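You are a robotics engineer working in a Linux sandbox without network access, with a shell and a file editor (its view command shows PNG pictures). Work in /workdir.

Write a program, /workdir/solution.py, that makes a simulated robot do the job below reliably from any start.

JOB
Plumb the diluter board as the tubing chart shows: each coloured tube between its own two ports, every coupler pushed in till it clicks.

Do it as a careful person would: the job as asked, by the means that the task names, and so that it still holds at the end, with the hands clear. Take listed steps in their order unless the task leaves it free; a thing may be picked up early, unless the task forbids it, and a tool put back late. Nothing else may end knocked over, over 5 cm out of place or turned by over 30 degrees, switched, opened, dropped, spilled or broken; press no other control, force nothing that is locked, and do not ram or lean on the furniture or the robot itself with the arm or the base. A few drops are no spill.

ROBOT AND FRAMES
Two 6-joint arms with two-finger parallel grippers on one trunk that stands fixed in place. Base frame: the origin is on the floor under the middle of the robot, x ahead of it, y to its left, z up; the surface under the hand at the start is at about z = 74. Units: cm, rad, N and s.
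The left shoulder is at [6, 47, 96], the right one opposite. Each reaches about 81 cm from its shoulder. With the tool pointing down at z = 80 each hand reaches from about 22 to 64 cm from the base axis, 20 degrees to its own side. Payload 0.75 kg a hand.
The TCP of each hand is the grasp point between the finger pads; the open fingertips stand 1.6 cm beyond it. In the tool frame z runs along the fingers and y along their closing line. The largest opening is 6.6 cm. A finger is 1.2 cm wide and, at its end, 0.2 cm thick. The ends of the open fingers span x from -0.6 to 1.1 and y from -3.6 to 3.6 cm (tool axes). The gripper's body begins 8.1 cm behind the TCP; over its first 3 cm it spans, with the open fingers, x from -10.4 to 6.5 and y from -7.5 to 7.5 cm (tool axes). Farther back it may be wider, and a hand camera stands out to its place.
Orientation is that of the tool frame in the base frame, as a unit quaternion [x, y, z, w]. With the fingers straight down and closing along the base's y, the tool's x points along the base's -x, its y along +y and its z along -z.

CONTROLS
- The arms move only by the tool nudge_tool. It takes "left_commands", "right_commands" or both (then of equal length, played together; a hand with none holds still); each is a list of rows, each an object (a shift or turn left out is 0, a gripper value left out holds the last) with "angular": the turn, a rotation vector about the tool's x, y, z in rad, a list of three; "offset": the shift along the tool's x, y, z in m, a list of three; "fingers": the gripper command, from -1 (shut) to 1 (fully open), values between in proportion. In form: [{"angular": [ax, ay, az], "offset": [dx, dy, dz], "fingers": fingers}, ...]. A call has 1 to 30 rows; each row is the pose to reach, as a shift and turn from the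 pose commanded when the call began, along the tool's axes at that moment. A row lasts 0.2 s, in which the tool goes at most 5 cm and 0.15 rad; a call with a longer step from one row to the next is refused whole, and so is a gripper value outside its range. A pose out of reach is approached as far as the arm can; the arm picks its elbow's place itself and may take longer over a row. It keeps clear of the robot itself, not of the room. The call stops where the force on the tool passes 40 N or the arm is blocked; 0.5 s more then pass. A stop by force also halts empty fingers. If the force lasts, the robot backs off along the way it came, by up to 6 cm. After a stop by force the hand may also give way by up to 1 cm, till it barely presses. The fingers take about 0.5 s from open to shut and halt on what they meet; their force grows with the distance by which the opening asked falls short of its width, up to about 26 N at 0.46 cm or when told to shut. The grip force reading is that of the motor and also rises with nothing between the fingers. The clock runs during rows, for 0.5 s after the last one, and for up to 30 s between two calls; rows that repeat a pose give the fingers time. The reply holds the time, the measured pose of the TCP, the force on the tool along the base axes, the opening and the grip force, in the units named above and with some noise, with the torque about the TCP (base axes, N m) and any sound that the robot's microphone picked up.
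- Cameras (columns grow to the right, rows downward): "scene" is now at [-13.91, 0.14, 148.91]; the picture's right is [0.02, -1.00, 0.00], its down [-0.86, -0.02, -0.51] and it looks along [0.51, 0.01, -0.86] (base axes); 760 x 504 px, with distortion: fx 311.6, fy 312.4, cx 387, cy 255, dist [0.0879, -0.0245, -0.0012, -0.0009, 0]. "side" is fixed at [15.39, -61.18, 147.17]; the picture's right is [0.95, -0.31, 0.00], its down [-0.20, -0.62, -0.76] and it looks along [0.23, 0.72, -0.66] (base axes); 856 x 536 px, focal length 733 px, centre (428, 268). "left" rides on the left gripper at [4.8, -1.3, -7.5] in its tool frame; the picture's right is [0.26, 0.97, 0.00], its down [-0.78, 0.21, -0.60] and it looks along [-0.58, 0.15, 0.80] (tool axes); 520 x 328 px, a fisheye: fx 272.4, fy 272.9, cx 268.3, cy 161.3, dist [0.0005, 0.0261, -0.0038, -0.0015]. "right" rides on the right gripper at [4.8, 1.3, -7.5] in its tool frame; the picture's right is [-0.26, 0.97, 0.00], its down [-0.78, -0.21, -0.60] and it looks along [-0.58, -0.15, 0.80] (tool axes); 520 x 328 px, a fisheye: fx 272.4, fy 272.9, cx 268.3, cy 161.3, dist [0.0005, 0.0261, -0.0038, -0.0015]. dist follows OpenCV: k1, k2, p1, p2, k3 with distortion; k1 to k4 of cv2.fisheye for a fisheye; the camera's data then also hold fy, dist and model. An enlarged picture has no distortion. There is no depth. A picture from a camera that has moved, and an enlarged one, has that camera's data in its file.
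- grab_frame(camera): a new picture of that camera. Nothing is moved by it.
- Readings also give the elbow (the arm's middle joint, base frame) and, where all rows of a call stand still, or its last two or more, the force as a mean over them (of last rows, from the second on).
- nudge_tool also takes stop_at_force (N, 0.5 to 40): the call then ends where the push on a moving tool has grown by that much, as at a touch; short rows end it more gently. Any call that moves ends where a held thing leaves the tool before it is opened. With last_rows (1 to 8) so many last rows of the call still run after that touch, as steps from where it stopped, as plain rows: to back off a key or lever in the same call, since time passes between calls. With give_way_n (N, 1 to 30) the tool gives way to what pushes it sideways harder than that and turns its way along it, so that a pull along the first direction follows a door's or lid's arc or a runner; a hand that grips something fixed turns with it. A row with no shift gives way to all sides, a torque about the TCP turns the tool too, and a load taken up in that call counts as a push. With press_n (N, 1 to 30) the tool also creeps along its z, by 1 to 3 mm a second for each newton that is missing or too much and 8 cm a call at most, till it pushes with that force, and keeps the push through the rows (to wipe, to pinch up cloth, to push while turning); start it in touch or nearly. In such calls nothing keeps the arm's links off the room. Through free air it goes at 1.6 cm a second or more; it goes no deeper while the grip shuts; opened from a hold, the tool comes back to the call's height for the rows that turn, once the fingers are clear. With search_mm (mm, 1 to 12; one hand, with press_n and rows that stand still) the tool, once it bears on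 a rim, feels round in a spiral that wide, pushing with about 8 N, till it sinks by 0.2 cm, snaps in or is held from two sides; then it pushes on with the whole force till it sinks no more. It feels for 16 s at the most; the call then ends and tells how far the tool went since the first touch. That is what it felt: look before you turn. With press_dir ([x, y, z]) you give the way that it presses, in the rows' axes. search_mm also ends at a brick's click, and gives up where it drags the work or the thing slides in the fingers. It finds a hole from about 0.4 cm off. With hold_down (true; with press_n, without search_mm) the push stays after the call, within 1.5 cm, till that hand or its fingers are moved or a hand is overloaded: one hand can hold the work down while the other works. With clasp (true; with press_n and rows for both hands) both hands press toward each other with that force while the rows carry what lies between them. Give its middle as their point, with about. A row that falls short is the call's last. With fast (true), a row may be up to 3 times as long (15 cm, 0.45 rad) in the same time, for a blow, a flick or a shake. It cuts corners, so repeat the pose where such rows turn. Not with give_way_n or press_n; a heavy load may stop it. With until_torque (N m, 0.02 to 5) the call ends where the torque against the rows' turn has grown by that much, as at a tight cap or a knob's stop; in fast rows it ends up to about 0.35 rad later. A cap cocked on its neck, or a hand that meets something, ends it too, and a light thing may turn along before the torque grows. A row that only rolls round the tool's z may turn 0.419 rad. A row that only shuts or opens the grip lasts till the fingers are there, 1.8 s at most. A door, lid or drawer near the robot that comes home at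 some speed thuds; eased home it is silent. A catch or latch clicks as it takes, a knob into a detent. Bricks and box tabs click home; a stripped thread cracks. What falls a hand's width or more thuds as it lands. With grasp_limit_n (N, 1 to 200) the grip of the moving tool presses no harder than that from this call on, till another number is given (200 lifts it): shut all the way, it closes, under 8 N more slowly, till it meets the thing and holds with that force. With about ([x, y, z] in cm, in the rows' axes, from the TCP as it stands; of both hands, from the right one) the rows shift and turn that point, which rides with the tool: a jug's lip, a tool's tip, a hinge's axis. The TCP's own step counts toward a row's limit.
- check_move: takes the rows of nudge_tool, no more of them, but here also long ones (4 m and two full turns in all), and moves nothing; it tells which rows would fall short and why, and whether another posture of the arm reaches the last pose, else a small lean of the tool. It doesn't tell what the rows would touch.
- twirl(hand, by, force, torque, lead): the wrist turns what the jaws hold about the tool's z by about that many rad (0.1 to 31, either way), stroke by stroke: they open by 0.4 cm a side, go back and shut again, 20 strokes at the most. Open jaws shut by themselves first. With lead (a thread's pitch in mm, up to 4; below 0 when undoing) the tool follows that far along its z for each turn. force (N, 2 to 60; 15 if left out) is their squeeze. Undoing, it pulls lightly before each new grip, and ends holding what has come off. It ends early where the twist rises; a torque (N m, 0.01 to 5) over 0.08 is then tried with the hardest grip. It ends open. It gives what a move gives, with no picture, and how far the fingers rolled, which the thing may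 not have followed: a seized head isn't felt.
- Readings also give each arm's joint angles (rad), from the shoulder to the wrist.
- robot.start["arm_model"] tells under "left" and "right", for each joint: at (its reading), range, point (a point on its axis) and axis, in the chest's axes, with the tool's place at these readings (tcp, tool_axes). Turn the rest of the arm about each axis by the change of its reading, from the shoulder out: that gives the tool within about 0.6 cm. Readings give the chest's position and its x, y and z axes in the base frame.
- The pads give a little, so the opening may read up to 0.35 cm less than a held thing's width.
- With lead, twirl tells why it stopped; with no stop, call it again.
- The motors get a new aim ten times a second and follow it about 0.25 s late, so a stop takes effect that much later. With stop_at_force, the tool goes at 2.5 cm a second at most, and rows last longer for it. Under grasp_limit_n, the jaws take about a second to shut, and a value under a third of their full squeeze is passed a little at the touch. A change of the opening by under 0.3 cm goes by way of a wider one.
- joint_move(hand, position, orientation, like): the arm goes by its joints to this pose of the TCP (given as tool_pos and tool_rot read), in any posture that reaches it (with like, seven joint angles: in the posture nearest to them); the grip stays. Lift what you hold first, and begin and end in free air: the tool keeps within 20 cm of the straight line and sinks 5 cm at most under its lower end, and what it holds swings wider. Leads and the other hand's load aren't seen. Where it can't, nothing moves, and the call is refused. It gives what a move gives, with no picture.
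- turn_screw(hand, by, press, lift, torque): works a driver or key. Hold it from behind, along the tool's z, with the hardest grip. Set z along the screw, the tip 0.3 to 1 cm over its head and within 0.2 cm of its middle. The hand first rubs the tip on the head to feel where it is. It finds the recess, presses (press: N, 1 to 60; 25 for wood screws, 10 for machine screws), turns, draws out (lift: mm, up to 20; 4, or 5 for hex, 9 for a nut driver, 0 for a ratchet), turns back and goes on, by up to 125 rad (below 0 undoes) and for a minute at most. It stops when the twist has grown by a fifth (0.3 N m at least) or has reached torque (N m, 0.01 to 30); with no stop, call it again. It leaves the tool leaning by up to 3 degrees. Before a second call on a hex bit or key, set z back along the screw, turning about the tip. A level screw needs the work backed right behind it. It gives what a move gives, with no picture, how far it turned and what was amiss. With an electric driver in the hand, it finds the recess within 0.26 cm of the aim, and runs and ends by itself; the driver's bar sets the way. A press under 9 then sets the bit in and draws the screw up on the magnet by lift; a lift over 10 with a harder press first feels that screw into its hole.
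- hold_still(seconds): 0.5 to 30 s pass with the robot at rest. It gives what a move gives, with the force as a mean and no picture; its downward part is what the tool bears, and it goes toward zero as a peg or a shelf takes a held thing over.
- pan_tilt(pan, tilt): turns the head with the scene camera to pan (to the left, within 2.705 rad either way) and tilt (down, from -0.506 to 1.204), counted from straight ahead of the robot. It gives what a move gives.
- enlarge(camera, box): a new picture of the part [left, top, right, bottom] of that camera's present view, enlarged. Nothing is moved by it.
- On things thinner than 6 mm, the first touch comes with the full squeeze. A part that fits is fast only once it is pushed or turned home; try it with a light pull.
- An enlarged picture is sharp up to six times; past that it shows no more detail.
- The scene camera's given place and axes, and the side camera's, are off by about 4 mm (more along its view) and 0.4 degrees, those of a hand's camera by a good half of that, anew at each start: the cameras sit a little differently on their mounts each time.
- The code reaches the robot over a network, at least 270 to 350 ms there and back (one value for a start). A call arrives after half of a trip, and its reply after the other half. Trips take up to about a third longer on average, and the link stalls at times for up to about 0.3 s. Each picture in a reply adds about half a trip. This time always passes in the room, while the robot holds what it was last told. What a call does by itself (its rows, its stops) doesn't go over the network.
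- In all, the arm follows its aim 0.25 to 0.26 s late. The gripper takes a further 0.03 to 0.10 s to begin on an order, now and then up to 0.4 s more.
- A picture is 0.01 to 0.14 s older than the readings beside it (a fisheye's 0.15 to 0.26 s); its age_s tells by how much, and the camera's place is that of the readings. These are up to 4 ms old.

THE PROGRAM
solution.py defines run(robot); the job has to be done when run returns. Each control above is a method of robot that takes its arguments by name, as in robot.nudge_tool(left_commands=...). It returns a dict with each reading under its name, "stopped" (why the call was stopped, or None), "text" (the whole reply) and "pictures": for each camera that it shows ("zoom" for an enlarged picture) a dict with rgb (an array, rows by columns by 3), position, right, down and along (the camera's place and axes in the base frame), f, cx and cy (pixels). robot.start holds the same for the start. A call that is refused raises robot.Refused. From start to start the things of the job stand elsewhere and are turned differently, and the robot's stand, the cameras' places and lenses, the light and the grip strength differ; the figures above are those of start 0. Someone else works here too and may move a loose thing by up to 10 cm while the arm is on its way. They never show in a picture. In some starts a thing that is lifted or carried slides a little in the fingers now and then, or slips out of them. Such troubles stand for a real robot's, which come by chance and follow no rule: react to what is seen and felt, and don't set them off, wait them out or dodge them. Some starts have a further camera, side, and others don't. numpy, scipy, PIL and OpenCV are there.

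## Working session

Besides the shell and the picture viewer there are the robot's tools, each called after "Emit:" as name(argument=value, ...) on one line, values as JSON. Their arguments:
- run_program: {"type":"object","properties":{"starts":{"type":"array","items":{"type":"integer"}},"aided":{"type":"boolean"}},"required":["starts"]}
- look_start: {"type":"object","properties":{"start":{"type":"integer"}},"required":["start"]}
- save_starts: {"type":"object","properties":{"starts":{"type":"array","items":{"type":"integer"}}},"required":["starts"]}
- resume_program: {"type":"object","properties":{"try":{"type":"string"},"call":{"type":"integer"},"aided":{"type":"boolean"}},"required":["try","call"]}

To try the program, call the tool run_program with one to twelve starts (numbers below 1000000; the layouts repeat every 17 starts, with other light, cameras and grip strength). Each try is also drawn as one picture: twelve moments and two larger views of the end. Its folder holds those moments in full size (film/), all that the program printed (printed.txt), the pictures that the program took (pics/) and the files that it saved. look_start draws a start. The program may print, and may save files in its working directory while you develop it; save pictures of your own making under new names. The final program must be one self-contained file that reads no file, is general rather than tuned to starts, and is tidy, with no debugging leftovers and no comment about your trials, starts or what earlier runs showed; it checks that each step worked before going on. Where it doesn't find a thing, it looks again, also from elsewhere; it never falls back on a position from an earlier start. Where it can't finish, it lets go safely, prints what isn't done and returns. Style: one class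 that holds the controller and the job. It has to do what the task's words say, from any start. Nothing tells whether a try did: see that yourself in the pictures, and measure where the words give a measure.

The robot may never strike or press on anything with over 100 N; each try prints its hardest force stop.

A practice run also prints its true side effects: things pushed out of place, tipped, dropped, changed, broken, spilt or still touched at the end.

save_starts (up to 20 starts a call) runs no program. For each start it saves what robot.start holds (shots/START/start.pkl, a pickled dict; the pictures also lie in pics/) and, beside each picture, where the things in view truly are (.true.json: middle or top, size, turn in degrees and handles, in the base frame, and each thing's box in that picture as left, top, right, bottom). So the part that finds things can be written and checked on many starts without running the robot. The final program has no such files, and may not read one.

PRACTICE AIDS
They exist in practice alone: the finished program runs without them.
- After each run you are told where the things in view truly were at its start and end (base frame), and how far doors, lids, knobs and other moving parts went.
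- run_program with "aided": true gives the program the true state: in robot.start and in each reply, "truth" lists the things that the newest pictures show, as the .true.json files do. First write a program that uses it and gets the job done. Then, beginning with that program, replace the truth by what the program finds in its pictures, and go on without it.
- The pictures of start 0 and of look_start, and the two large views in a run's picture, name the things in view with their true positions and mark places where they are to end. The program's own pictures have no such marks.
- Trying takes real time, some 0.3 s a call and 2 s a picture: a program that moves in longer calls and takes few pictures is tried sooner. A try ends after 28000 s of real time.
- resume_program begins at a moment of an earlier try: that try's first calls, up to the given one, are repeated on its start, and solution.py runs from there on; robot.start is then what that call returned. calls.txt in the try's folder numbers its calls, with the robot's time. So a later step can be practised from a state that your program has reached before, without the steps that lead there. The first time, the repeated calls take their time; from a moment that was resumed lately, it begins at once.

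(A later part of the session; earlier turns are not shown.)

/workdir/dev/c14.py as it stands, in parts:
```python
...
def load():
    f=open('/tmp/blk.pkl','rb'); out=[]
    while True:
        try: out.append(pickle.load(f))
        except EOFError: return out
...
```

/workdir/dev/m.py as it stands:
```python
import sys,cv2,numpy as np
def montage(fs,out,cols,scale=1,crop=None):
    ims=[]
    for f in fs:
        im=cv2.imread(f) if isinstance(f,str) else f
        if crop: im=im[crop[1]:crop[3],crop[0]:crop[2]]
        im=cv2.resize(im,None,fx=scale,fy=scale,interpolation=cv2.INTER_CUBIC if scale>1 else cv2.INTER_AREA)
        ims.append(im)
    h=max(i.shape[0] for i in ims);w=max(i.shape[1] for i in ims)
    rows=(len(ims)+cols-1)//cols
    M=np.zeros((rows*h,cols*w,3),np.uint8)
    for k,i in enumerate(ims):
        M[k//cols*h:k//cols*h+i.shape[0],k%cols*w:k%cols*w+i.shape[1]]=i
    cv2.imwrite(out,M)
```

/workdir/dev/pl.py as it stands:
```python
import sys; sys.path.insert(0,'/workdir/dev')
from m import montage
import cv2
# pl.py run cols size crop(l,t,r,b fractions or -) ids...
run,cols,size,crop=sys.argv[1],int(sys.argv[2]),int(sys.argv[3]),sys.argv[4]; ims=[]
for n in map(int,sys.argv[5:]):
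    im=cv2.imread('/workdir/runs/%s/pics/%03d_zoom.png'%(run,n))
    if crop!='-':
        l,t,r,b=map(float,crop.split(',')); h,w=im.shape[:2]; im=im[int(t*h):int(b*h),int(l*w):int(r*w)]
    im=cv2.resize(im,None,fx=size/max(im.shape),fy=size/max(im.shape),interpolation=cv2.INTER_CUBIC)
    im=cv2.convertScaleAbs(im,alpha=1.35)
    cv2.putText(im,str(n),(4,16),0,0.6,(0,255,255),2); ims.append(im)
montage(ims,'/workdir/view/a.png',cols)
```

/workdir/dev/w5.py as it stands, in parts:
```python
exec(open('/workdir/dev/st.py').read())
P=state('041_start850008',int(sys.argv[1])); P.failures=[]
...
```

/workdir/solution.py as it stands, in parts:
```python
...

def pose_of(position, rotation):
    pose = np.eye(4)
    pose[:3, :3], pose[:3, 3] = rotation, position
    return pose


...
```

View /workdir/view/a.png

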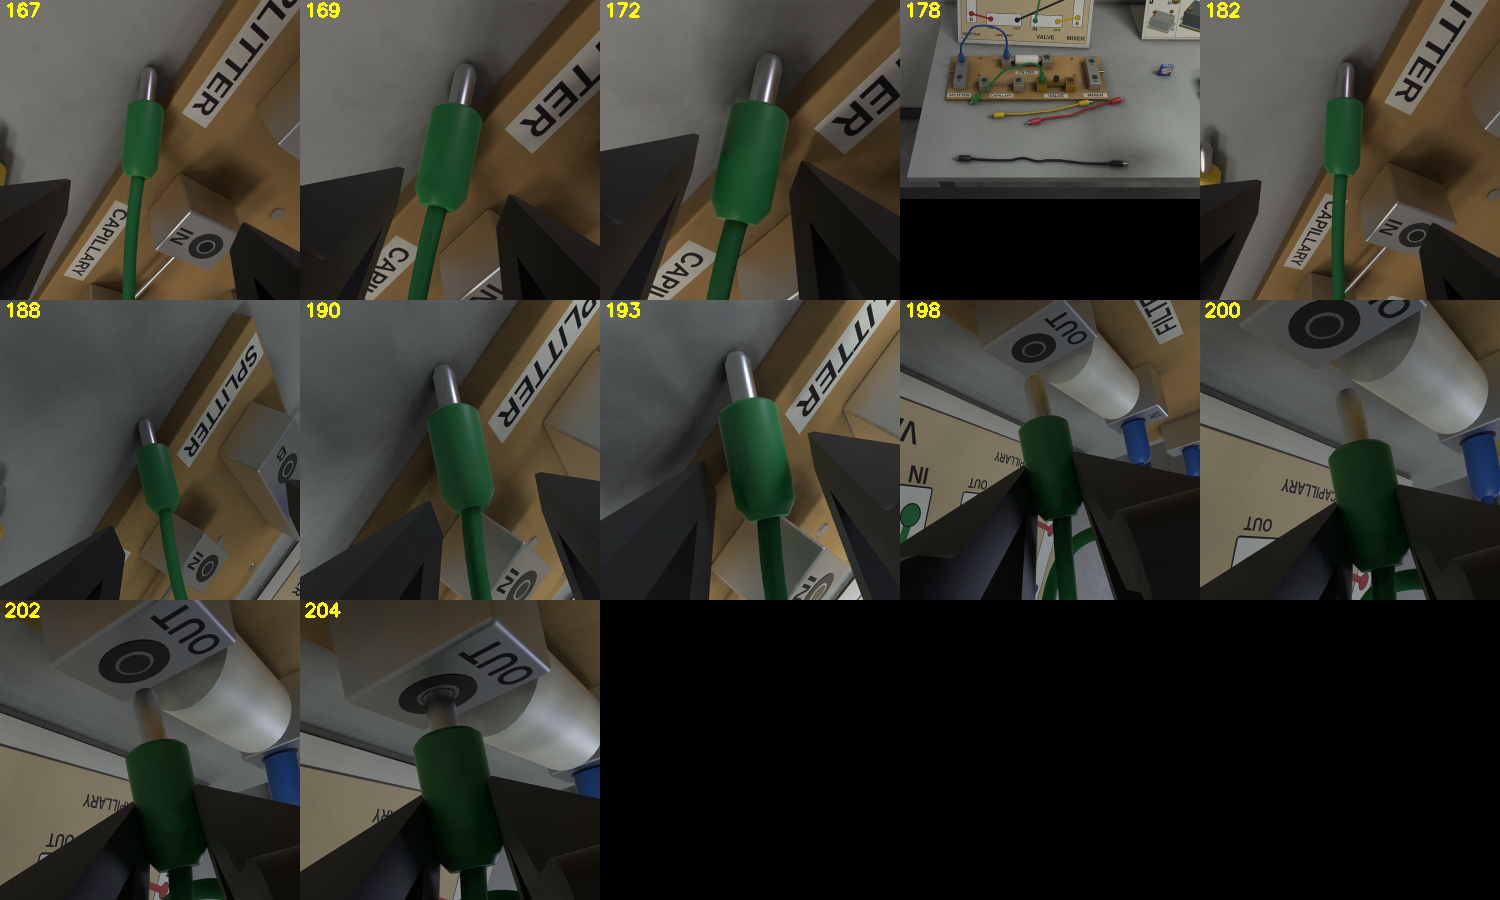

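Emit:
run_program(starts=[340012,340013,340014,340015,340016,680008,170008,255008,680003,680007,680011,680014])

```text
start 340012: the program ran to its end; ended at 826 s after 379 calls; force stops 0; side effects: none; picture: runs/043_start340012/film.png
truly, at the start (base frame, cm): black tube middle [29.5, -7.5, 74.3]; black coupler middle [28.4, 11.5, 74.7], turned 3.0 degrees; black coupler middle [30.2, -26.5, 74.7], turned 3.0 degrees; blue tube middle [33.7, -1.9, 74.3]; blue coupler middle [32.8, 13.0, 74.7], turned 3.0 degrees; blue coupler middle [34.4, -16.9, 74.7], turned 3.0 degrees; green tube middle [37.0, 3.9, 74.4]; green coupler middle [36.9, 17.4, 74.7], turned 0.0 degrees; green coupler middle [36.9, -9.6, 74.7], turned 0.0 degrees; red tube middle [43.4, -11.4, 74.4]; red coupler middle [40.6, 0.8, 74.7], turned 13.0 degrees; red coupler middle [46.2, -23.6, 74.7], turned 13.0 degrees; yellow tube middle [43.9, 7.7, 74.4]; yellow coupler middle [43.0, 20.1, 74.7], turned 4.0 degrees; yellow coupler middle [44.7, -4.8, 74.7], turned 4.0 degrees; crusted mirror middle [57.5, -40.0, 76.0], turned -90.0 degrees
truly, at the end (base frame, cm): black tube middle [55.6, -6.9, 87.2]; black coupler middle [51.6, 3.5, 78.7], turned 75.0 degrees; black coupler middle [59.2, -18.0, 78.7], turned -93.0 degrees; blue tube middle [60.2, 13.0, 86.3]; blue coupler middle [59.2, 20.0, 78.7], turned -49.0 degrees; blue coupler middle [60.8, 7.0, 78.7], turned 159.0 degrees; green tube middle [56.7, -4.0, 85.9]; green coupler middle [51.6, -3.0, 78.7], turned -56.0 degrees; green coupler middle [60.8, -5.0, 78.7], turned -131.0 degrees; red tube middle [52.4, 16.0, 85.5]; red coupler middle [52.8, 20.0, 78.7], turned -69.0 degrees; red coupler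 middle [51.6, 13.0, 78.7], turned -132.0 degrees; yellow tube middle [52.5, -13.9, 85.5]; yellow coupler middle [51.6, -11.0, 78.7], turned -26.0 degrees; yellow coupler middle [52.8, -18.0, 78.7], turned -70.0 degrees; thumb nut middle [46.7, -52.8, 82.8], turned -90.0 degrees
All ten couplers clicked home.

start 340013: the program ran to its end; ended at 933 s after 405 calls; force stops 0; side effects: none; picture: runs/043_start340013/film.png
truly, at the start (base frame, cm): black tube middle [29.0, -18.6, 74.3]; black coupler middle [23.9, -0.3, 74.7], turned 14.0 degrees; black coupler middle [34.1, -36.9, 74.7], turned 15.0 degrees; blue tube middle [28.8, -15.6, 74.6]; blue coupler middle [29.7, -0.7, 74.7], turned 1.0 degrees; blue coupler middle [25.6, -30.2, 74.7], turned -22.0 degrees; green tube middle [32.4, 1.4, 74.4]; green coupler middle [32.5, 14.9, 74.7], turned 1.0 degrees; green coupler middle [31.3, -12.0, 74.7], turned -5.0 degrees; red tube middle [34.2, -9.0, 74.4]; red coupler middle [34.5, 3.5, 74.7], turned -1.0 degrees; red coupler middle [33.2, -21.5, 74.7], turned -6.0 degrees; yellow tube middle [40.7, -10.4, 74.4]; yellow coupler middle [40.3, 2.1, 74.7], turned 1.0 degrees; yellow coupler middle [40.8, -22.9, 74.7], turned 1.0 degrees; crusted mirror middle [52.5, -50.0, 76.0], turned -90.0 degrees
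truly, at the end (base frame, cm): black tube middle [50.5, -16.8, 87.2]; black coupler middle [46.6, -6.5, 78.7], turned 63.0 degrees; black coupler middle [54.2, -28.0, 78.7], turned -71.0 degrees; blue tube middle [55.1, 3.2, 86.4]; blue coupler middle [54.2, 10.0, 78.7], turned -52.0 degrees; blue coupler middle [55.8, -3.0, 78.7], turned 165.0 degrees; green tube middle [51.4, -14.1, 85.9]; green coupler middle [46.6, -13.0, 78.7], turned -52.0 degrees; green coupler middle [55.8, -15.1, 78.7], turned -99.0 degrees; red tube middle [47.5, 6.1, 85.5]; red coupler middle [47.8, 10.0, 78.7], turned -72.0 degrees; red coupler middle [46.6, 3.0, 78.7], turned -137.0 degrees; yellow tube middle [47.4, -24.0, 85.5]; yellow coupler middle [46.6, -20.9, 78.7], turned -8.0 degrees; yellow coupler middle [47.8, -28.0, 78.7], turned -84.0 degrees; thumb nut middle [41.7, -62.8, 82.8], turned -90.0 degrees
All ten couplers clicked home.

start 340014: the program ran to its end; ended at 958 s after 435 calls; force stops 0; side effects: none; picture: runs/043_start340014/film.png
truly, at the start (base frame, cm): black tube middle [24.1, -5.1, 74.3]; black coupler middle [23.4, 13.9, 74.7], turned 2.0 degrees; black coupler middle [24.6, -24.1, 74.7], turned 2.0 degrees; blue tube middle [28.8, -8.4, 74.3]; blue coupler middle [29.2, 6.6, 74.7], turned -2.0 degrees; blue coupler middle [28.2, -23.4, 74.7], turned -2.0 degrees; green tube middle [32.0, 4.2, 74.4]; green coupler middle [33.3, 17.6, 74.7], turned -6.0 degrees; green coupler middle [30.5, -9.2, 74.7], turned -6.0 degrees; red tube middle [33.6, -4.7, 74.4]; red coupler middle [34.8, 7.8, 74.7], turned -6.0 degrees; red coupler middle [32.3, -17.1, 74.7], turned -6.0 degrees; yellow tube middle [39.8, -7.9, 74.4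]; yellow coupler middle [38.9, 4.5, 74.7], turned 4.0 degrees; yellow coupler middle [40.6, -20.4, 74.7], turned 4.0 degrees; crusted mirror middle [52.5, -45.0, 76.0], turned -90.0 degrees
truly, at the end (base frame, cm): black tube middle [50.7, -11.9, 87.2]; black coupler middle [46.6, -1.5, 78.7], turned 38.0 degrees; black coupler middle [54.2, -23.0, 78.7], turned -62.0 degrees; blue tube middle [55.1, 8.1, 86.3]; blue coupler middle [54.2, 15.0, 78.7], turned -52.0 degrees; blue coupler middle [55.8, 2.0, 78.7], turned 157.0 degrees; green tube middle [51.4, -9.4, 85.9]; green coupler middle [46.6, -8.0, 78.7], turned -64.0 degrees; green coupler middle [55.8, -10.1, 78.7], turned -139.0 degrees; red tube middle [47.4, 11.0, 85.5]; red coupler middle [47.8, 15.0, 78.7], turned -73.0 degrees; red coupler middle [46.6, 8.0, 78.7], turned -129.0 degrees; yellow tube middle [47.3, -19.0, 85.5]; yellow coupler middle [46.6, -16.0, 78.7], turned -45.0 degrees; yellow coupler middle [47.8, -23.0, 78.7], turned -43.0 degrees; thumb nut middle [41.7, -57.8, 82.8], turned -90.0 degrees
All ten couplers clicked home.

start 340015: the program ran to its end; ended at 830 s after 385 calls; force stops 0; side effects: none; picture: runs/043_start340015/film.png
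truly, at the start (base frame, cm): black tube middle [29.4, -0.1, 74.3]; black coupler middle [31.1, 18.8, 74.7], turned -6.0 degrees; black coupler middle [27.4, -19.0, 74.7], turned -6.0 degrees; blue tube middle [33.5, -7.1, 74.3]; blue coupler middle [32.3, 7.9, 74.7], turned 4.0 degrees; blue coupler middle [34.5, -22.0, 74.7], turned 4.0 degrees; green tube middle [36.4, 4.2, 74.4]; green coupler middle [35.4, 17.7, 74.7], turned 4.0 degrees; green coupler middle [37.2, -9.3, 74.7], turned 4.0 degrees; red tube middle [41.0, -3.6, 74.4]; red coupler middle [41.0, 8.9, 74.7], turned -1.0 degrees; red coupler middle [40.8, -16.1, 74.7], turned -1.0 degrees; yellow tube middle [44.1, 13.3, 74.4]; yellow coupler middle [42.4, 25.7, 74.7], turned 7.0 degrees; yellow coupler middle [45.6, 0.9, 74.7], turned 7.0 degrees
truly, at the end (base frame, cm): black tube middle [55.6, -6.8, 87.2]; black coupler middle [51.6, 3.5, 78.7], turned 100.0 degrees; black coupler middle [59.2, -18.0, 78.7], turned -89.0 degrees; blue tube middle [60.2, 13.0, 86.3]; blue coupler middle [59.2, 20.0, 78.7], turned -44.0 degrees; blue coupler middle [60.8, 7.0, 78.7], turned 159.0 degrees; green tube middle [56.5, -4.2, 85.9]; green coupler middle [51.6, -3.0, 78.7], turned -53.0 degrees; green coupler middle [60.8, -5.0, 78.7], turned -109.0 degrees; red tube middle [52.5, 16.0, 85.5]; red coupler middle [52.8, 20.0, 78.7], turned -67.0 degrees; red coupler middle [51.6, 13.0, 78.7], turned -119.0 degrees; yellow tube middle [52.6, -14.9, 85.5]; yellow coupler middle [51.6, -11.0, 78.7], turned -17.0 degrees; yellow coupler middle [52.8, -18.0, 78.7], turned -115.0 degrees; thumb nut middle [46.7, -52.8, 82.8], turned -90.0 degrees
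All ten couplers clicked home.

start 340016: the program ran to its end; ended at 867 s after 385 calls; force stops 0; side effects: none; picture: runs/043_start340016/film.png
truly, at the start (base frame, cm): black tube middle [24.7, -4.0, 74.3]; black coupler middle [24.5, 15.0, 74.7], turned 0.0 degrees; black coupler middle [24.5, -23.0, 74.7], turned 0.0 degrees; blue tube middle [27.7, -13.7, 74.3]; blue coupler middle [27.2, 1.3, 74.7], turned 1.0 degrees; blue coupler middle [27.9, -28.7, 74.7], turned 1.0 degrees; green tube middle [30.2, 2.7, 74.4]; green coupler middle [28.7, 16.1, 74.7], turned 6.0 degrees; green coupler middle [31.4, -10.8, 74.7], turned 6.0 degrees; red tube middle [36.5, -9.3, 74.4]; red coupler middle [34.3, 3.0, 74.7], turned 10.0 degrees; red coupler middle [38.6, -21.6, 74.7], turned 10.0 degrees; yellow tube middle [38.7, 3.6, 74.4]; yellow coupler middle [38.8, 16.1, 74.7], turned -1.0 degrees; yellow coupler middle [38.4, -8.9, 74.7], turned -1.0 degrees; crusted mirror middle [52.5, -45.0, 76.0], turned -90.0 degrees
truly, at the end (base frame, cm): black tube middle [50.8, -11.8, 87.2]; black coupler middle [46.6, -1.5, 78.7], turned 53.0 degrees; black coupler middle [54.2, -23.0, 78.7], turned -65.0 degrees; blue tube middle [55.2, 8.7, 86.4]; blue coupler middle [54.2, 15.0, 78.7], turned -19.0 degrees; blue coupler middle [55.8, 2.0, 78.7], turned -74.0 degrees; green tube middle [51.6, -9.1, 85.9]; green coupler middle [46.6, -8.0, 78.7], turned -67.0 degrees; green coupler middle [55.8, -10.0, 78.7], turned -121.0 degrees; red tube middle [47.3, 11.0, 85.5]; red coupler middle [47.8, 15.0, 78.7], turned -78.0 degrees; red coupler middle [46.6, 8.0, 78.7], turned -149.0 degrees; yellow tube middle [47.3, -18.9, 85.5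]; yellow coupler middle [46.6, -16.0, 78.7], turned -6.0 degrees; yellow coupler middle [47.8, -23.0, 78.7], turned -47.0 degrees; thumb nut middle [41.7, -57.8, 82.8], turned -90.0 degrees
All ten couplers clicked home.

start 680008: the program ran to its end; ended at 1236 s after 496 calls; force stops 0; side effects: none; picture: runs/043_start680008/film.png
truly, at the start (base frame, cm): black tube middle [28.6, -6.7, 74.3]; black coupler middle [29.2, 12.3, 74.7], turned -2.0 degrees; black coupler middle [27.7, -25.7, 74.7], turned -2.0 degrees; blue tube middle [35.2, -12.6, 74.3]; blue coupler middle [32.5, 2.2, 74.7], turned 10.0 degrees; blue coupler middle [37.7, -27.4, 74.7], turned 10.0 degrees; green tube middle [40.6, 6.8, 74.4]; green coupler middle [44.3, 19.8, 74.7], turned -17.0 degrees; green coupler middle [36.6, -6.1, 74.7], turned -16.0 degrees; red tube middle [40.9, -7.4, 74.6]; red coupler middle [36.4, 4.3, 74.7], turned 9.0 degrees; red coupler middle [44.8, -19.3, 74.7], turned 17.0 degrees; yellow tube middle [43.2, 0.1, 74.6]; yellow coupler middle [40.1, 12.2, 74.7], turned 3.0 degrees; yellow coupler middle [46.0, -12.1, 74.7], turned 13.0 degrees; crusted mirror middle [57.5, -45.0, 76.0], turned -90.0 degrees
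truly, at the end (base frame, cm): black tube middle [55.8, -11.8, 87.2]; black coupler middle [51.6, -1.5, 78.7], turned 57.0 degrees; black coupler middle [59.2, -23.0, 78.7], turned -88.0 degrees; blue tube middle [60.1, 7.9, 86.3]; blue coupler middle [59.2, 15.0, 78.7], turned -48.0 degrees; blue coupler middle [60.8, 2.0, 78.7], turned 148.0 degrees; green tube middle [57.4, -8.0, 85.2]; green coupler middle [60.8, -10.0, 78.7], turned 88.0 degrees; green coupler middle [51.6, -8.0, 78.7], turned -80.0 degrees; red tube middle [51.9, 11.1, 85.4]; red coupler middle [52.8, 15.0, 78.7], turned 157.0 degrees; red coupler middle [51.6, 8.0, 78.7], turned 1.0 degrees; yellow tube middle [52.0, -19.1, 85.5]; yellow coupler middle [51.6, -16.0, 78.7], turned -107.0 degrees; yellow coupler middle [52.8, -23.0, 78.7], turned 21.0 degrees; thumb nut middle [46.7, -57.8, 82.8], turned -90.0 degrees
All ten couplers clicked home.

start 170008: the program ran to its end; ended at 993 s after 437 calls; force stops 0; side effects: none; picture: runs/043_start170008/film.png
truly, at the start (base frame, cm): black tube middle [28.6, -6.7, 74.3]; black coupler middle [29.2, 12.3, 74.7], turned -2.0 degrees; black coupler middle [27.7, -25.7, 74.7], turned -2.0 degrees; blue tube middle [35.2, -12.6, 74.3]; blue coupler middle [32.5, 2.2, 74.7], turned 10.0 degrees; blue coupler middle [37.7, -27.4, 74.7], turned 10.0 degrees; green tube middle [40.6, 6.8, 74.4]; green coupler middle [44.3, 19.8, 74.7], turned -17.0 degrees; green coupler middle [36.6, -6.1, 74.7], turned -16.0 degrees; red tube middle [40.9, -7.4, 74.6]; red coupler middle [36.4, 4.3, 74.7], turned 9.0 degrees; red coupler middle [44.8, -19.3, 74.7], turned 17.0 degrees; yellow tube middle [43.2, 0.1, 74.6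]; yellow coupler middle [40.1, 12.2, 74.7], turned 3.0 degrees; yellow coupler middle [46.0, -12.1, 74.7], turned 13.0 degrees; crusted mirror middle [57.5, -45.0, 76.0], turned -90.0 degrees
truly, at the end (base frame, cm): black tube middle [55.7, -11.8, 87.2]; black coupler middle [51.6, -1.5, 78.7], turned 79.0 degrees; black coupler middle [59.2, -23.0, 78.7], turned -90.0 degrees; blue tube middle [60.0, 8.0, 86.4]; blue coupler middle [59.2, 15.0, 78.7], turned -48.0 degrees; blue coupler middle [60.7, 2.0, 78.7], turned 149.0 degrees; green tube middle [57.4, -8.1, 85.2]; green coupler middle [60.8, -10.0, 78.7], turned 91.0 degrees; green coupler middle [51.6, -8.0, 78.7], turned -80.0 degrees; red tube middle [52.5, 11.0, 85.5]; red coupler middle [52.8, 15.0, 78.7], turned -68.0 degrees; red coupler middle [51.6, 8.0, 78.7], turned -132.0 degrees; yellow tube middle [52.0, -19.8, 85.5]; yellow coupler middle [51.6, -16.0, 78.7], turned -155.0 degrees; yellow coupler middle [52.8, -23.0, 78.7], turned 18.0 degrees; thumb nut middle [46.7, -57.8, 82.8], turned -90.0 degrees
All ten couplers clicked home.

start 255008: the program ran to its end; ended at 1085 s after 470 calls; force stops 0; side effects: none; picture: runs/043_start255008/film.png
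truly, at the start (base frame, cm): black tube middle [28.6, -6.7, 74.3]; black coupler middle [29.1, 12.3, 74.7], turned -2.0 degrees; black coupler middle [27.7, -25.7, 74.7], turned -2.0 degrees; blue tube middle [35.2, -12.6, 74.3]; blue coupler middle [32.5, 2.2, 74.7], turned 10.0 degrees; blue coupler middle [37.7, -27.4, 74.7], turned 10.0 degrees; green tube middle [40.6, 6.8, 74.4]; green coupler middle [44.3, 19.8, 74.7], turned -17.0 degrees; green coupler middle [36.6, -6.1, 74.7], turned -16.0 degrees; red tube middle [40.9, -7.4, 74.6]; red coupler middle [36.4, 4.3, 74.7], turned 9.0 degrees; red coupler middle [44.8, -19.2, 74.7], turned 17.0 degrees; yellow tube middle [43.2, 0.1, 74.6]; yellow coupler middle [40.1, 12.2, 74.7], turned 3.0 degrees; yellow coupler middle [46.0, -12.1, 74.7], turned 13.0 degrees
truly, at the end (base frame, cm): black tube middle [55.7, -11.8, 87.2]; black coupler middle [51.6, -1.5, 78.7], turned 64.0 degrees; black coupler middle [59.2, -23.0, 78.7], turned -90.0 degrees; blue tube middle [60.0, 8.0, 86.3]; blue coupler middle [59.2, 15.0, 78.7], turned -48.0 degrees; blue coupler middle [60.7, 2.0, 78.7], turned 148.0 degrees; green tube middle [57.3, -8.1, 85.3]; green coupler middle [60.8, -10.0, 78.7], turned 91.0 degrees; green coupler middle [51.6, -8.0, 78.7], turned -78.0 degrees; red tube middle [52.0, 11.9, 85.5]; red coupler middle [52.8, 15.1, 78.7], turned 168.0 degrees; red coupler middle [51.6, 8.0, 78.7], turned 0.0 degrees; yellow tube middle [52.2, -19.9, 85.5]; yellow coupler middle [51.6, -15.9, 78.7], turned -119.0 degrees; yellow coupler middle [52.8, -23.0, 78.7], turned -44.0 degrees; thumb nut middle [46.7, -57.8, 82.8], turned -90.0 degrees
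All ten couplers clicked home.

start 680003: the program ran to its end; ended at 834 s after 368 calls; force stops 0; side effects: none; picture: runs/043_start680003/film.png
truly, at the start (base frame, cm): black tube middle [28.6, 7.2, 74.3]; black coupler middle [28.1, 26.2, 74.7], turned 1.0 degrees; black coupler middle [28.7, -11.8, 74.7], turned 1.0 degrees; blue tube middle [32.4, -4.2, 74.3]; blue coupler middle [33.8, 10.8, 74.7], turned -6.0 degrees; blue coupler middle [30.8, -19.1, 74.7], turned -6.0 degrees; green tube middle [38.1, 10.2, 74.4]; green coupler middle [38.8, 23.6, 74.7], turned -4.0 degrees; green coupler middle [37.2, -3.3, 74.7], turned -4.0 degrees; red tube middle [43.8, -13.6, 74.4]; red coupler middle [42.3, -1.2, 74.7], turned 9.0 degrees; red coupler middle [43.7, -26.1, 74.7], turned -4.0 degrees; yellow tube middle [40.6, -2.6, 74.4]; yellow coupler middle [43.8, 9.5, 74.7], turned -15.0 degrees; yellow coupler middle [37.3, -14.6, 74.7], turned -15.0 degrees
truly, at the end (base frame, cm): black tube middle [55.9, -7.0, 87.3]; black coupler middle [51.6, 3.5, 78.7], turned -8.0 degrees; black coupler middle [59.2, -18.0, 78.7], turned -88.0 degrees; blue tube middle [60.0, 13.1, 86.4]; blue coupler middle [59.2, 20.0, 78.7], turned -55.0 degrees; blue coupler middle [60.8, 7.0, 78.7], turned 162.0 degrees; green tube middle [56.6, -4.0, 85.9]; green coupler middle [51.6, -3.0, 78.7], turned -55.0 degrees; green coupler middle [60.8, -5.0, 78.7], turned -85.0 degrees; red tube middle [52.5, 16.0, 85.5]; red coupler middle [52.8, 20.0, 78.7], turned -65.0 degrees; red coupler middle [51.6, 13.0, 78.7], turned -119.0 degrees; yellow tube middle [52.5, -13.8, 85.5]; yellow coupler middle [51.6, -11.0, 78.7], turned 14.0 degrees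; yellow coupler middle [52.8, -18.0, 78.7], turned -67.0 degrees; thumb nut middle [46.7, -52.8, 82.8], turned -90.0 degrees
All ten couplers clicked home.

start 680007: the program ran to its end; ended at 898 s after 402 calls; force stops 0; side effects: none; picture: runs/043_start680007/film.png
truly, at the start (base frame, cm): black tube middle [24.9, -0.2, 74.3]; black coupler middle [24.9, 18.8, 74.7], turned -1.0 degrees; black coupler middle [24.5, -19.2, 74.7], turned -1.0 degrees; blue tube middle [40.2, -12.6, 74.3]; blue coupler middle [41.3, 2.4, 74.7], turned -6.0 degrees; blue coupler middle [39.1, -27.6, 74.7], turned -4.0 degrees; green tube middle [34.5, 11.6, 74.6]; green coupler middle [39.1, 24.3, 74.7], turned -22.0 degrees; green coupler middle [29.3, -0.9, 74.7], turned 159.0 degrees; red tube middle [35.2, -9.5, 74.4]; red coupler middle [35.8, 3.0, 74.7], turned -3.0 degrees; red coupler middle [34.5, -22.0, 74.7], turned -3.0 degrees; yellow tube middle [34.9, 11.7, 74.4]; yellow coupler middle [31.7, 23.8, 74.7], turned 15.0 degrees; yellow coupler middle [37.9, -0.4, 74.7], turned 14.0 degrees; crusted mirror middle [52.5, -40.0, 76.0], turned -90.0 degrees
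truly, at the end (base frame, cm): black tube middle [50.8, -6.8, 87.2]; black coupler middle [46.6, 3.5, 78.7], turned 53.0 degrees; black coupler middle [54.2, -18.0, 78.7], turned -96.0 degrees; blue tube middle [55.3, 13.8, 86.3]; blue coupler middle [54.2, 20.0, 78.7], turned 80.0 degrees; blue coupler middle [55.8, 7.0, 78.7], turned -147.0 degrees; green tube middle [51.2, -4.5, 85.8]; green coupler middle [46.6, -3.0, 78.7], turned 26.0 degrees; green coupler middle [55.8, -5.0, 78.7], turned 144.0 degrees; red tube middle [47.2, 16.0, 85.5]; red coupler middle [47.8, 20.0, 78.7], turned -84.0 degrees; red coupler middle [46.6, 13.0, 78.7], turned -93.0 degrees; yellow tube middle [47.6, -14.8, 85.5]; yellow coupler middle [46.6, -11.0, 78.7], turned -5.0 degrees; yellow coupler middle [47.8, -18.0, 78.7], turned -110.0 degrees; thumb nut middle [41.7, -52.8, 82.8], turned -90.0 degrees
All ten couplers clicked home.

start 680011: the program ran to its end; ended at 916 s after 414 calls; force stops 0; side effects: none; picture: runs/043_start680011/film.png
truly, at the start (base frame, cm): black tube middle [42.4, -10.1, 74.3]; black coupler middle [46.1, 8.5, 74.7], turned -10.0 degrees; black coupler middle [38.4, -28.7, 74.7], turned -11.0 degrees; blue tube middle [30.2, -10.3, 74.3]; blue coupler middle [32.4, 4.6, 74.7], turned -9.0 degrees; blue coupler middle [27.8, -25.1, 74.7], turned -9.0 degrees; green tube middle [35.9, 1.3, 74.4]; green coupler middle [35.2, 14.8, 74.7], turned 2.0 degrees; green coupler middle [36.3, -12.2, 74.7], turned 2.0 degrees; red tube middle [39.3, -8.3, 74.4]; red coupler middle [41.1, 4.1, 74.7], turned -9.0 degrees; red coupler middle [37.3, -20.6, 74.7], turned -9.0 degrees; yellow tube middle [44.3, 3.9, 74.7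]; yellow coupler middle [42.4, 16.3, 74.7], turned 6.0 degrees; yellow coupler middle [46.3, -8.4, 74.7], turned 3.0 degrees; crusted mirror middle [57.5, -40.0, 76.0], turned -90.0 degrees
truly, at the end (base frame, cm): black tube middle [55.9, -6.6, 87.1]; black coupler middle [51.6, 3.5, 78.7], turned 60.0 degrees; black coupler middle [59.2, -18.0, 78.7], turned -79.0 degrees; blue tube middle [60.0, 13.2, 86.4]; blue coupler middle [59.2, 20.0, 78.7], turned -45.0 degrees; blue coupler middle [60.8, 7.0, 78.7], turned 159.0 degrees; green tube middle [56.5, -4.4, 85.9]; green coupler middle [51.6, -3.0, 78.7], turned -54.0 degrees; green coupler middle [60.8, -5.1, 78.7], turned -155.0 degrees; red tube middle [52.3, 16.0, 85.5]; red coupler middle [52.8, 20.0, 78.7], turned -65.0 degrees; red coupler middle [51.6, 13.0, 78.7], turned -149.0 degrees; yellow tube middle [52.1, -14.0, 85.5]; yellow coupler middle [51.5, -11.0, 78.7], turned -53.0 degrees; yellow coupler middle [52.8, -18.0, 78.7], turned -22.0 degrees; thumb nut middle [46.7, -52.8, 82.8], turned -90.0 degrees
All ten couplers clicked home.

start 680014: the program ran to its end; ended at 906 s after 413 calls; force stops 0; side effects: none; picture: runs/043_start680014/film.png
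truly, at the start (base frame, cm): black tube middle [24.1, -5.1, 74.3]; black coupler middle [23.3, 13.9, 74.7], turned 2.0 degrees; black coupler middle [24.6, -24.1, 74.7], turned 2.0 degrees; blue tube middle [28.8, -8.4, 74.3]; blue coupler middle [29.2, 6.6, 74.7], turned -2.0 degrees; blue coupler middle [28.2, -23.4, 74.7], turned -2.0 degrees; green tube middle [32.0, 4.2, 74.4]; green coupler middle [33.3, 17.6, 74.7], turned -6.0 degrees; green coupler middle [30.5, -9.2, 74.7], turned -6.0 degrees; red tube middle [33.6, -4.7, 74.4]; red coupler middle [34.8, 7.8, 74.7], turned -6.0 degrees; red coupler middle [32.3, -17.1, 74.7], turned -6.0 degrees; yellow tube middle [39.8, -7.9, 74.4]; yellow coupler middle [38.9, 4.5, 74.7], turned 4.0 degrees; yellow coupler middle [40.6, -20.4, 74.7], turned 4.0 degrees; crusted mirror middle [52.5, -45.0, 76.0], turned -90.0 degrees
truly, at the end (base frame, cm): black tube middle [50.5, -12.1, 87.3]; black coupler middle [46.6, -1.5, 78.7], turned -10.0 degrees; black coupler middle [54.2, -23.0, 78.7], turned -22.0 degrees; blue tube middle [55.0, 8.1, 86.3]; blue coupler middle [54.2, 15.0, 78.7], turned -56.0 degrees; blue coupler middle [55.8, 2.0, 78.7], turned 148.0 degrees; green tube middle [51.5, -9.2, 85.9]; green coupler middle [46.6, -8.0, 78.7], turned -65.0 degrees; green coupler middle [55.8, -10.0, 78.7], turned -122.0 degrees; red tube middle [47.4, 11.1, 85.5]; red coupler middle [47.8, 15.1, 78.7], turned -76.0 degrees; red coupler middle [46.6, 8.0, 78.7], turned -104.0 degrees; yellow tube middle [47.4, -19.0, 85.5]; yellow coupler middle [46.6, -15.9, 78.7], turned -45.0 degrees; yellow coupler middle [47.8, -23.0, 78.7], turned -52.0 degrees; thumb nut middle [41.7, -57.8, 82.8], turned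 -90.0 degrees
All ten couplers clicked home.
```

```bash
cd /workdir; cat > dev/fin.py <<'E'
import sys,glob,json; sys.path.insert(0,'/workdir/dev')
from m import montage
import cv2,numpy as np
ims=[]
for run in sorted(sum((glob.glob('/workdir/runs/%s_start*'%r) for r in sys.argv[1:]),[])):
    ids=[f for f in sorted(glob.glob(run+'/pics/*_zoom.json')) if json.load(open(f))['position'][2]>130]
    print(run.split('/')[-1],'attempts',len(ids)-2-3, open(run+'/printed.txt').read().strip())
    im=cv2.imread(ids[-1].replace('.json','.png')); h,w=im.shape[:2]
    im=im[0:int(.58*h),int(.12*w):int(.8*w)]
    im=cv2.resize(im,(400,260),interpolation=cv2.INTER_AREA)
    cv2.putText(im,run.split('start')[-1],(4,252),0,0.6,(0,0,255),2); ims.append(im)
montage(ims,'/workdir/view/a.png',4)
E
python dev/fin.py 042 043; md5sum solution.py runs/043_start680014/solution.py runs/042_start340000/solution.py
```

```text
042_start340000 attempts 16 All ten couplers clicked home.
042_start340001 attempts 12 All ten couplers clicked home.
042_start340002 attempts 12 All ten couplers clicked home.
042_start340003 attempts 13 All ten couplers clicked home.
042_start340004 attempts 16 All ten couplers clicked home.
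042_start340005 attempts 13 All ten couplers clicked home.
042_start340006 attempts 13 All ten couplers clicked home.
042_start340007 attempts 13 All ten couplers clicked home.
042_start340008 attempts 15 All ten couplers clicked home.
042_start340009 attempts 11 All ten couplers clicked home.
042_start340010 attempts 16 All ten couplers clicked home.
042_start340011 attempts 13 All ten couplers clicked home.
043_start170008 attempts 15 All ten couplers clicked home.
043_start255008 attempts 15 All ten couplers clicked home.
043_start340012 attempts 12 All ten couplers clicked home.
043_start340013 attempts 14 All ten couplers clicked home.
043_start340014 attempts 16 All ten couplers clicked home.
043_start340015 attempts 12 All ten couplers clicked home.
043_start340016 attempts 12 All ten couplers clicked home.
043_start680003 attempts 13 All ten couplers clicked home.
043_start680007 attempts 14 All ten couplers clicked home.
043_start680008 attempts 25 All ten couplers clicked home.
043_start680011 attempts 14 All ten couplers clicked home.
043_start680014 attempts 15 All ten couplers clicked home.
1589b43635d4153ac2f095a464de71f5  solution.py
1589b43635d4153ac2f095a464de71f5  runs/043_start680014/solution.py
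1589b43635d4153ac2f095a464de71f5  runs/042_start340000/solution.py
```

View /workdir/view/a.png

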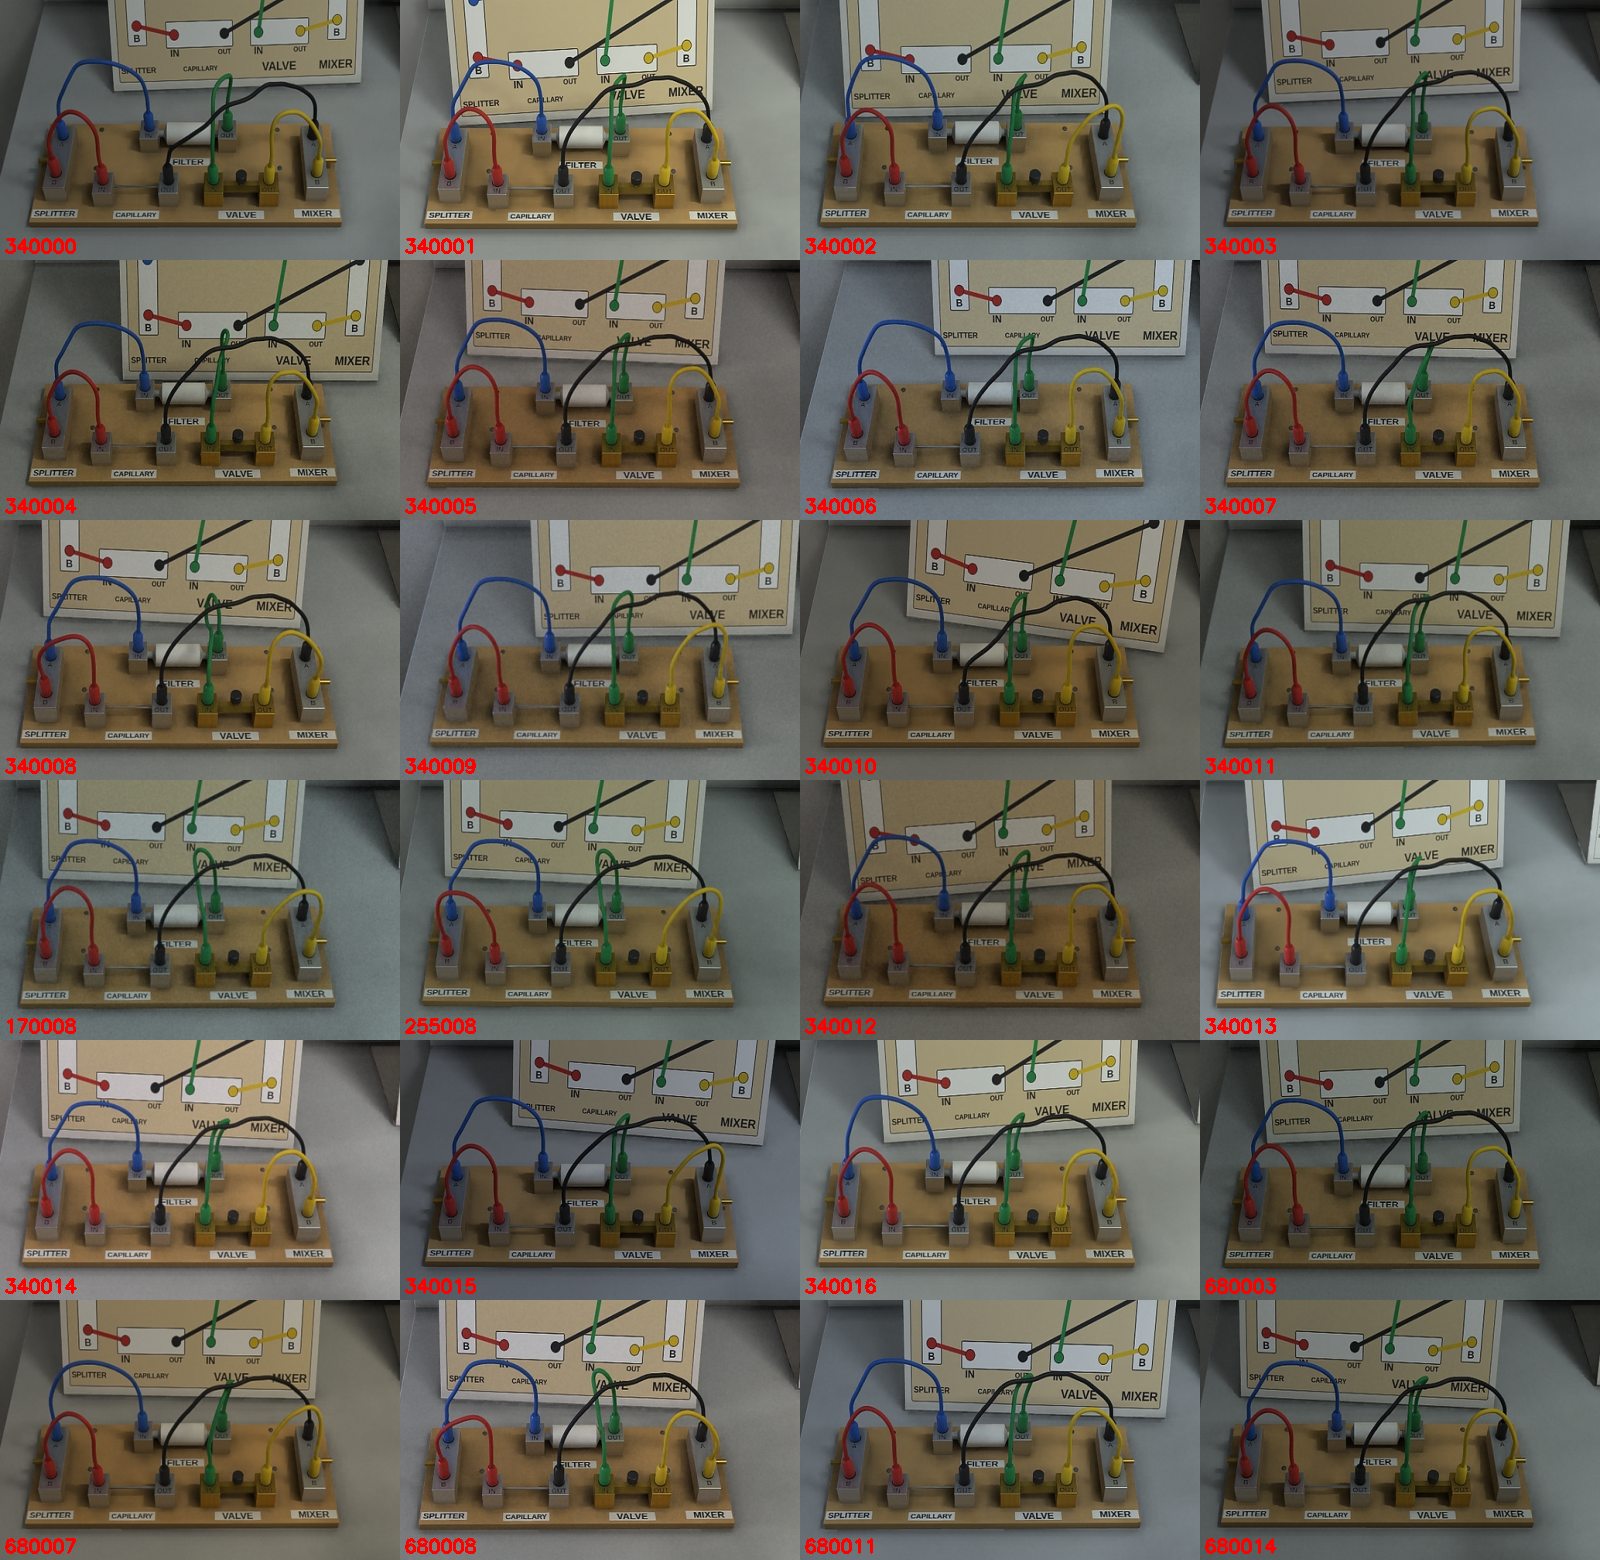

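```bash
cd /workdir; ids=$(python - <<'E'
import json,glob
print(*[int(f.split('/')[-1][:3]) for f in sorted(glob.glob('runs/043_start680008/pics/*_zoom.json')) if json.load(open(f))['position'][2]>130][2:-2])
E
); echo $ids; python dev/pl.py 043_start680008 5 320 0.05,0.0,0.9,0.9 $ids
```

```text
27 52 85 122 138 167 181 199 200 218 219 239 240 257 258 275 317 345 368 407 421 446 478 492 520 546
```

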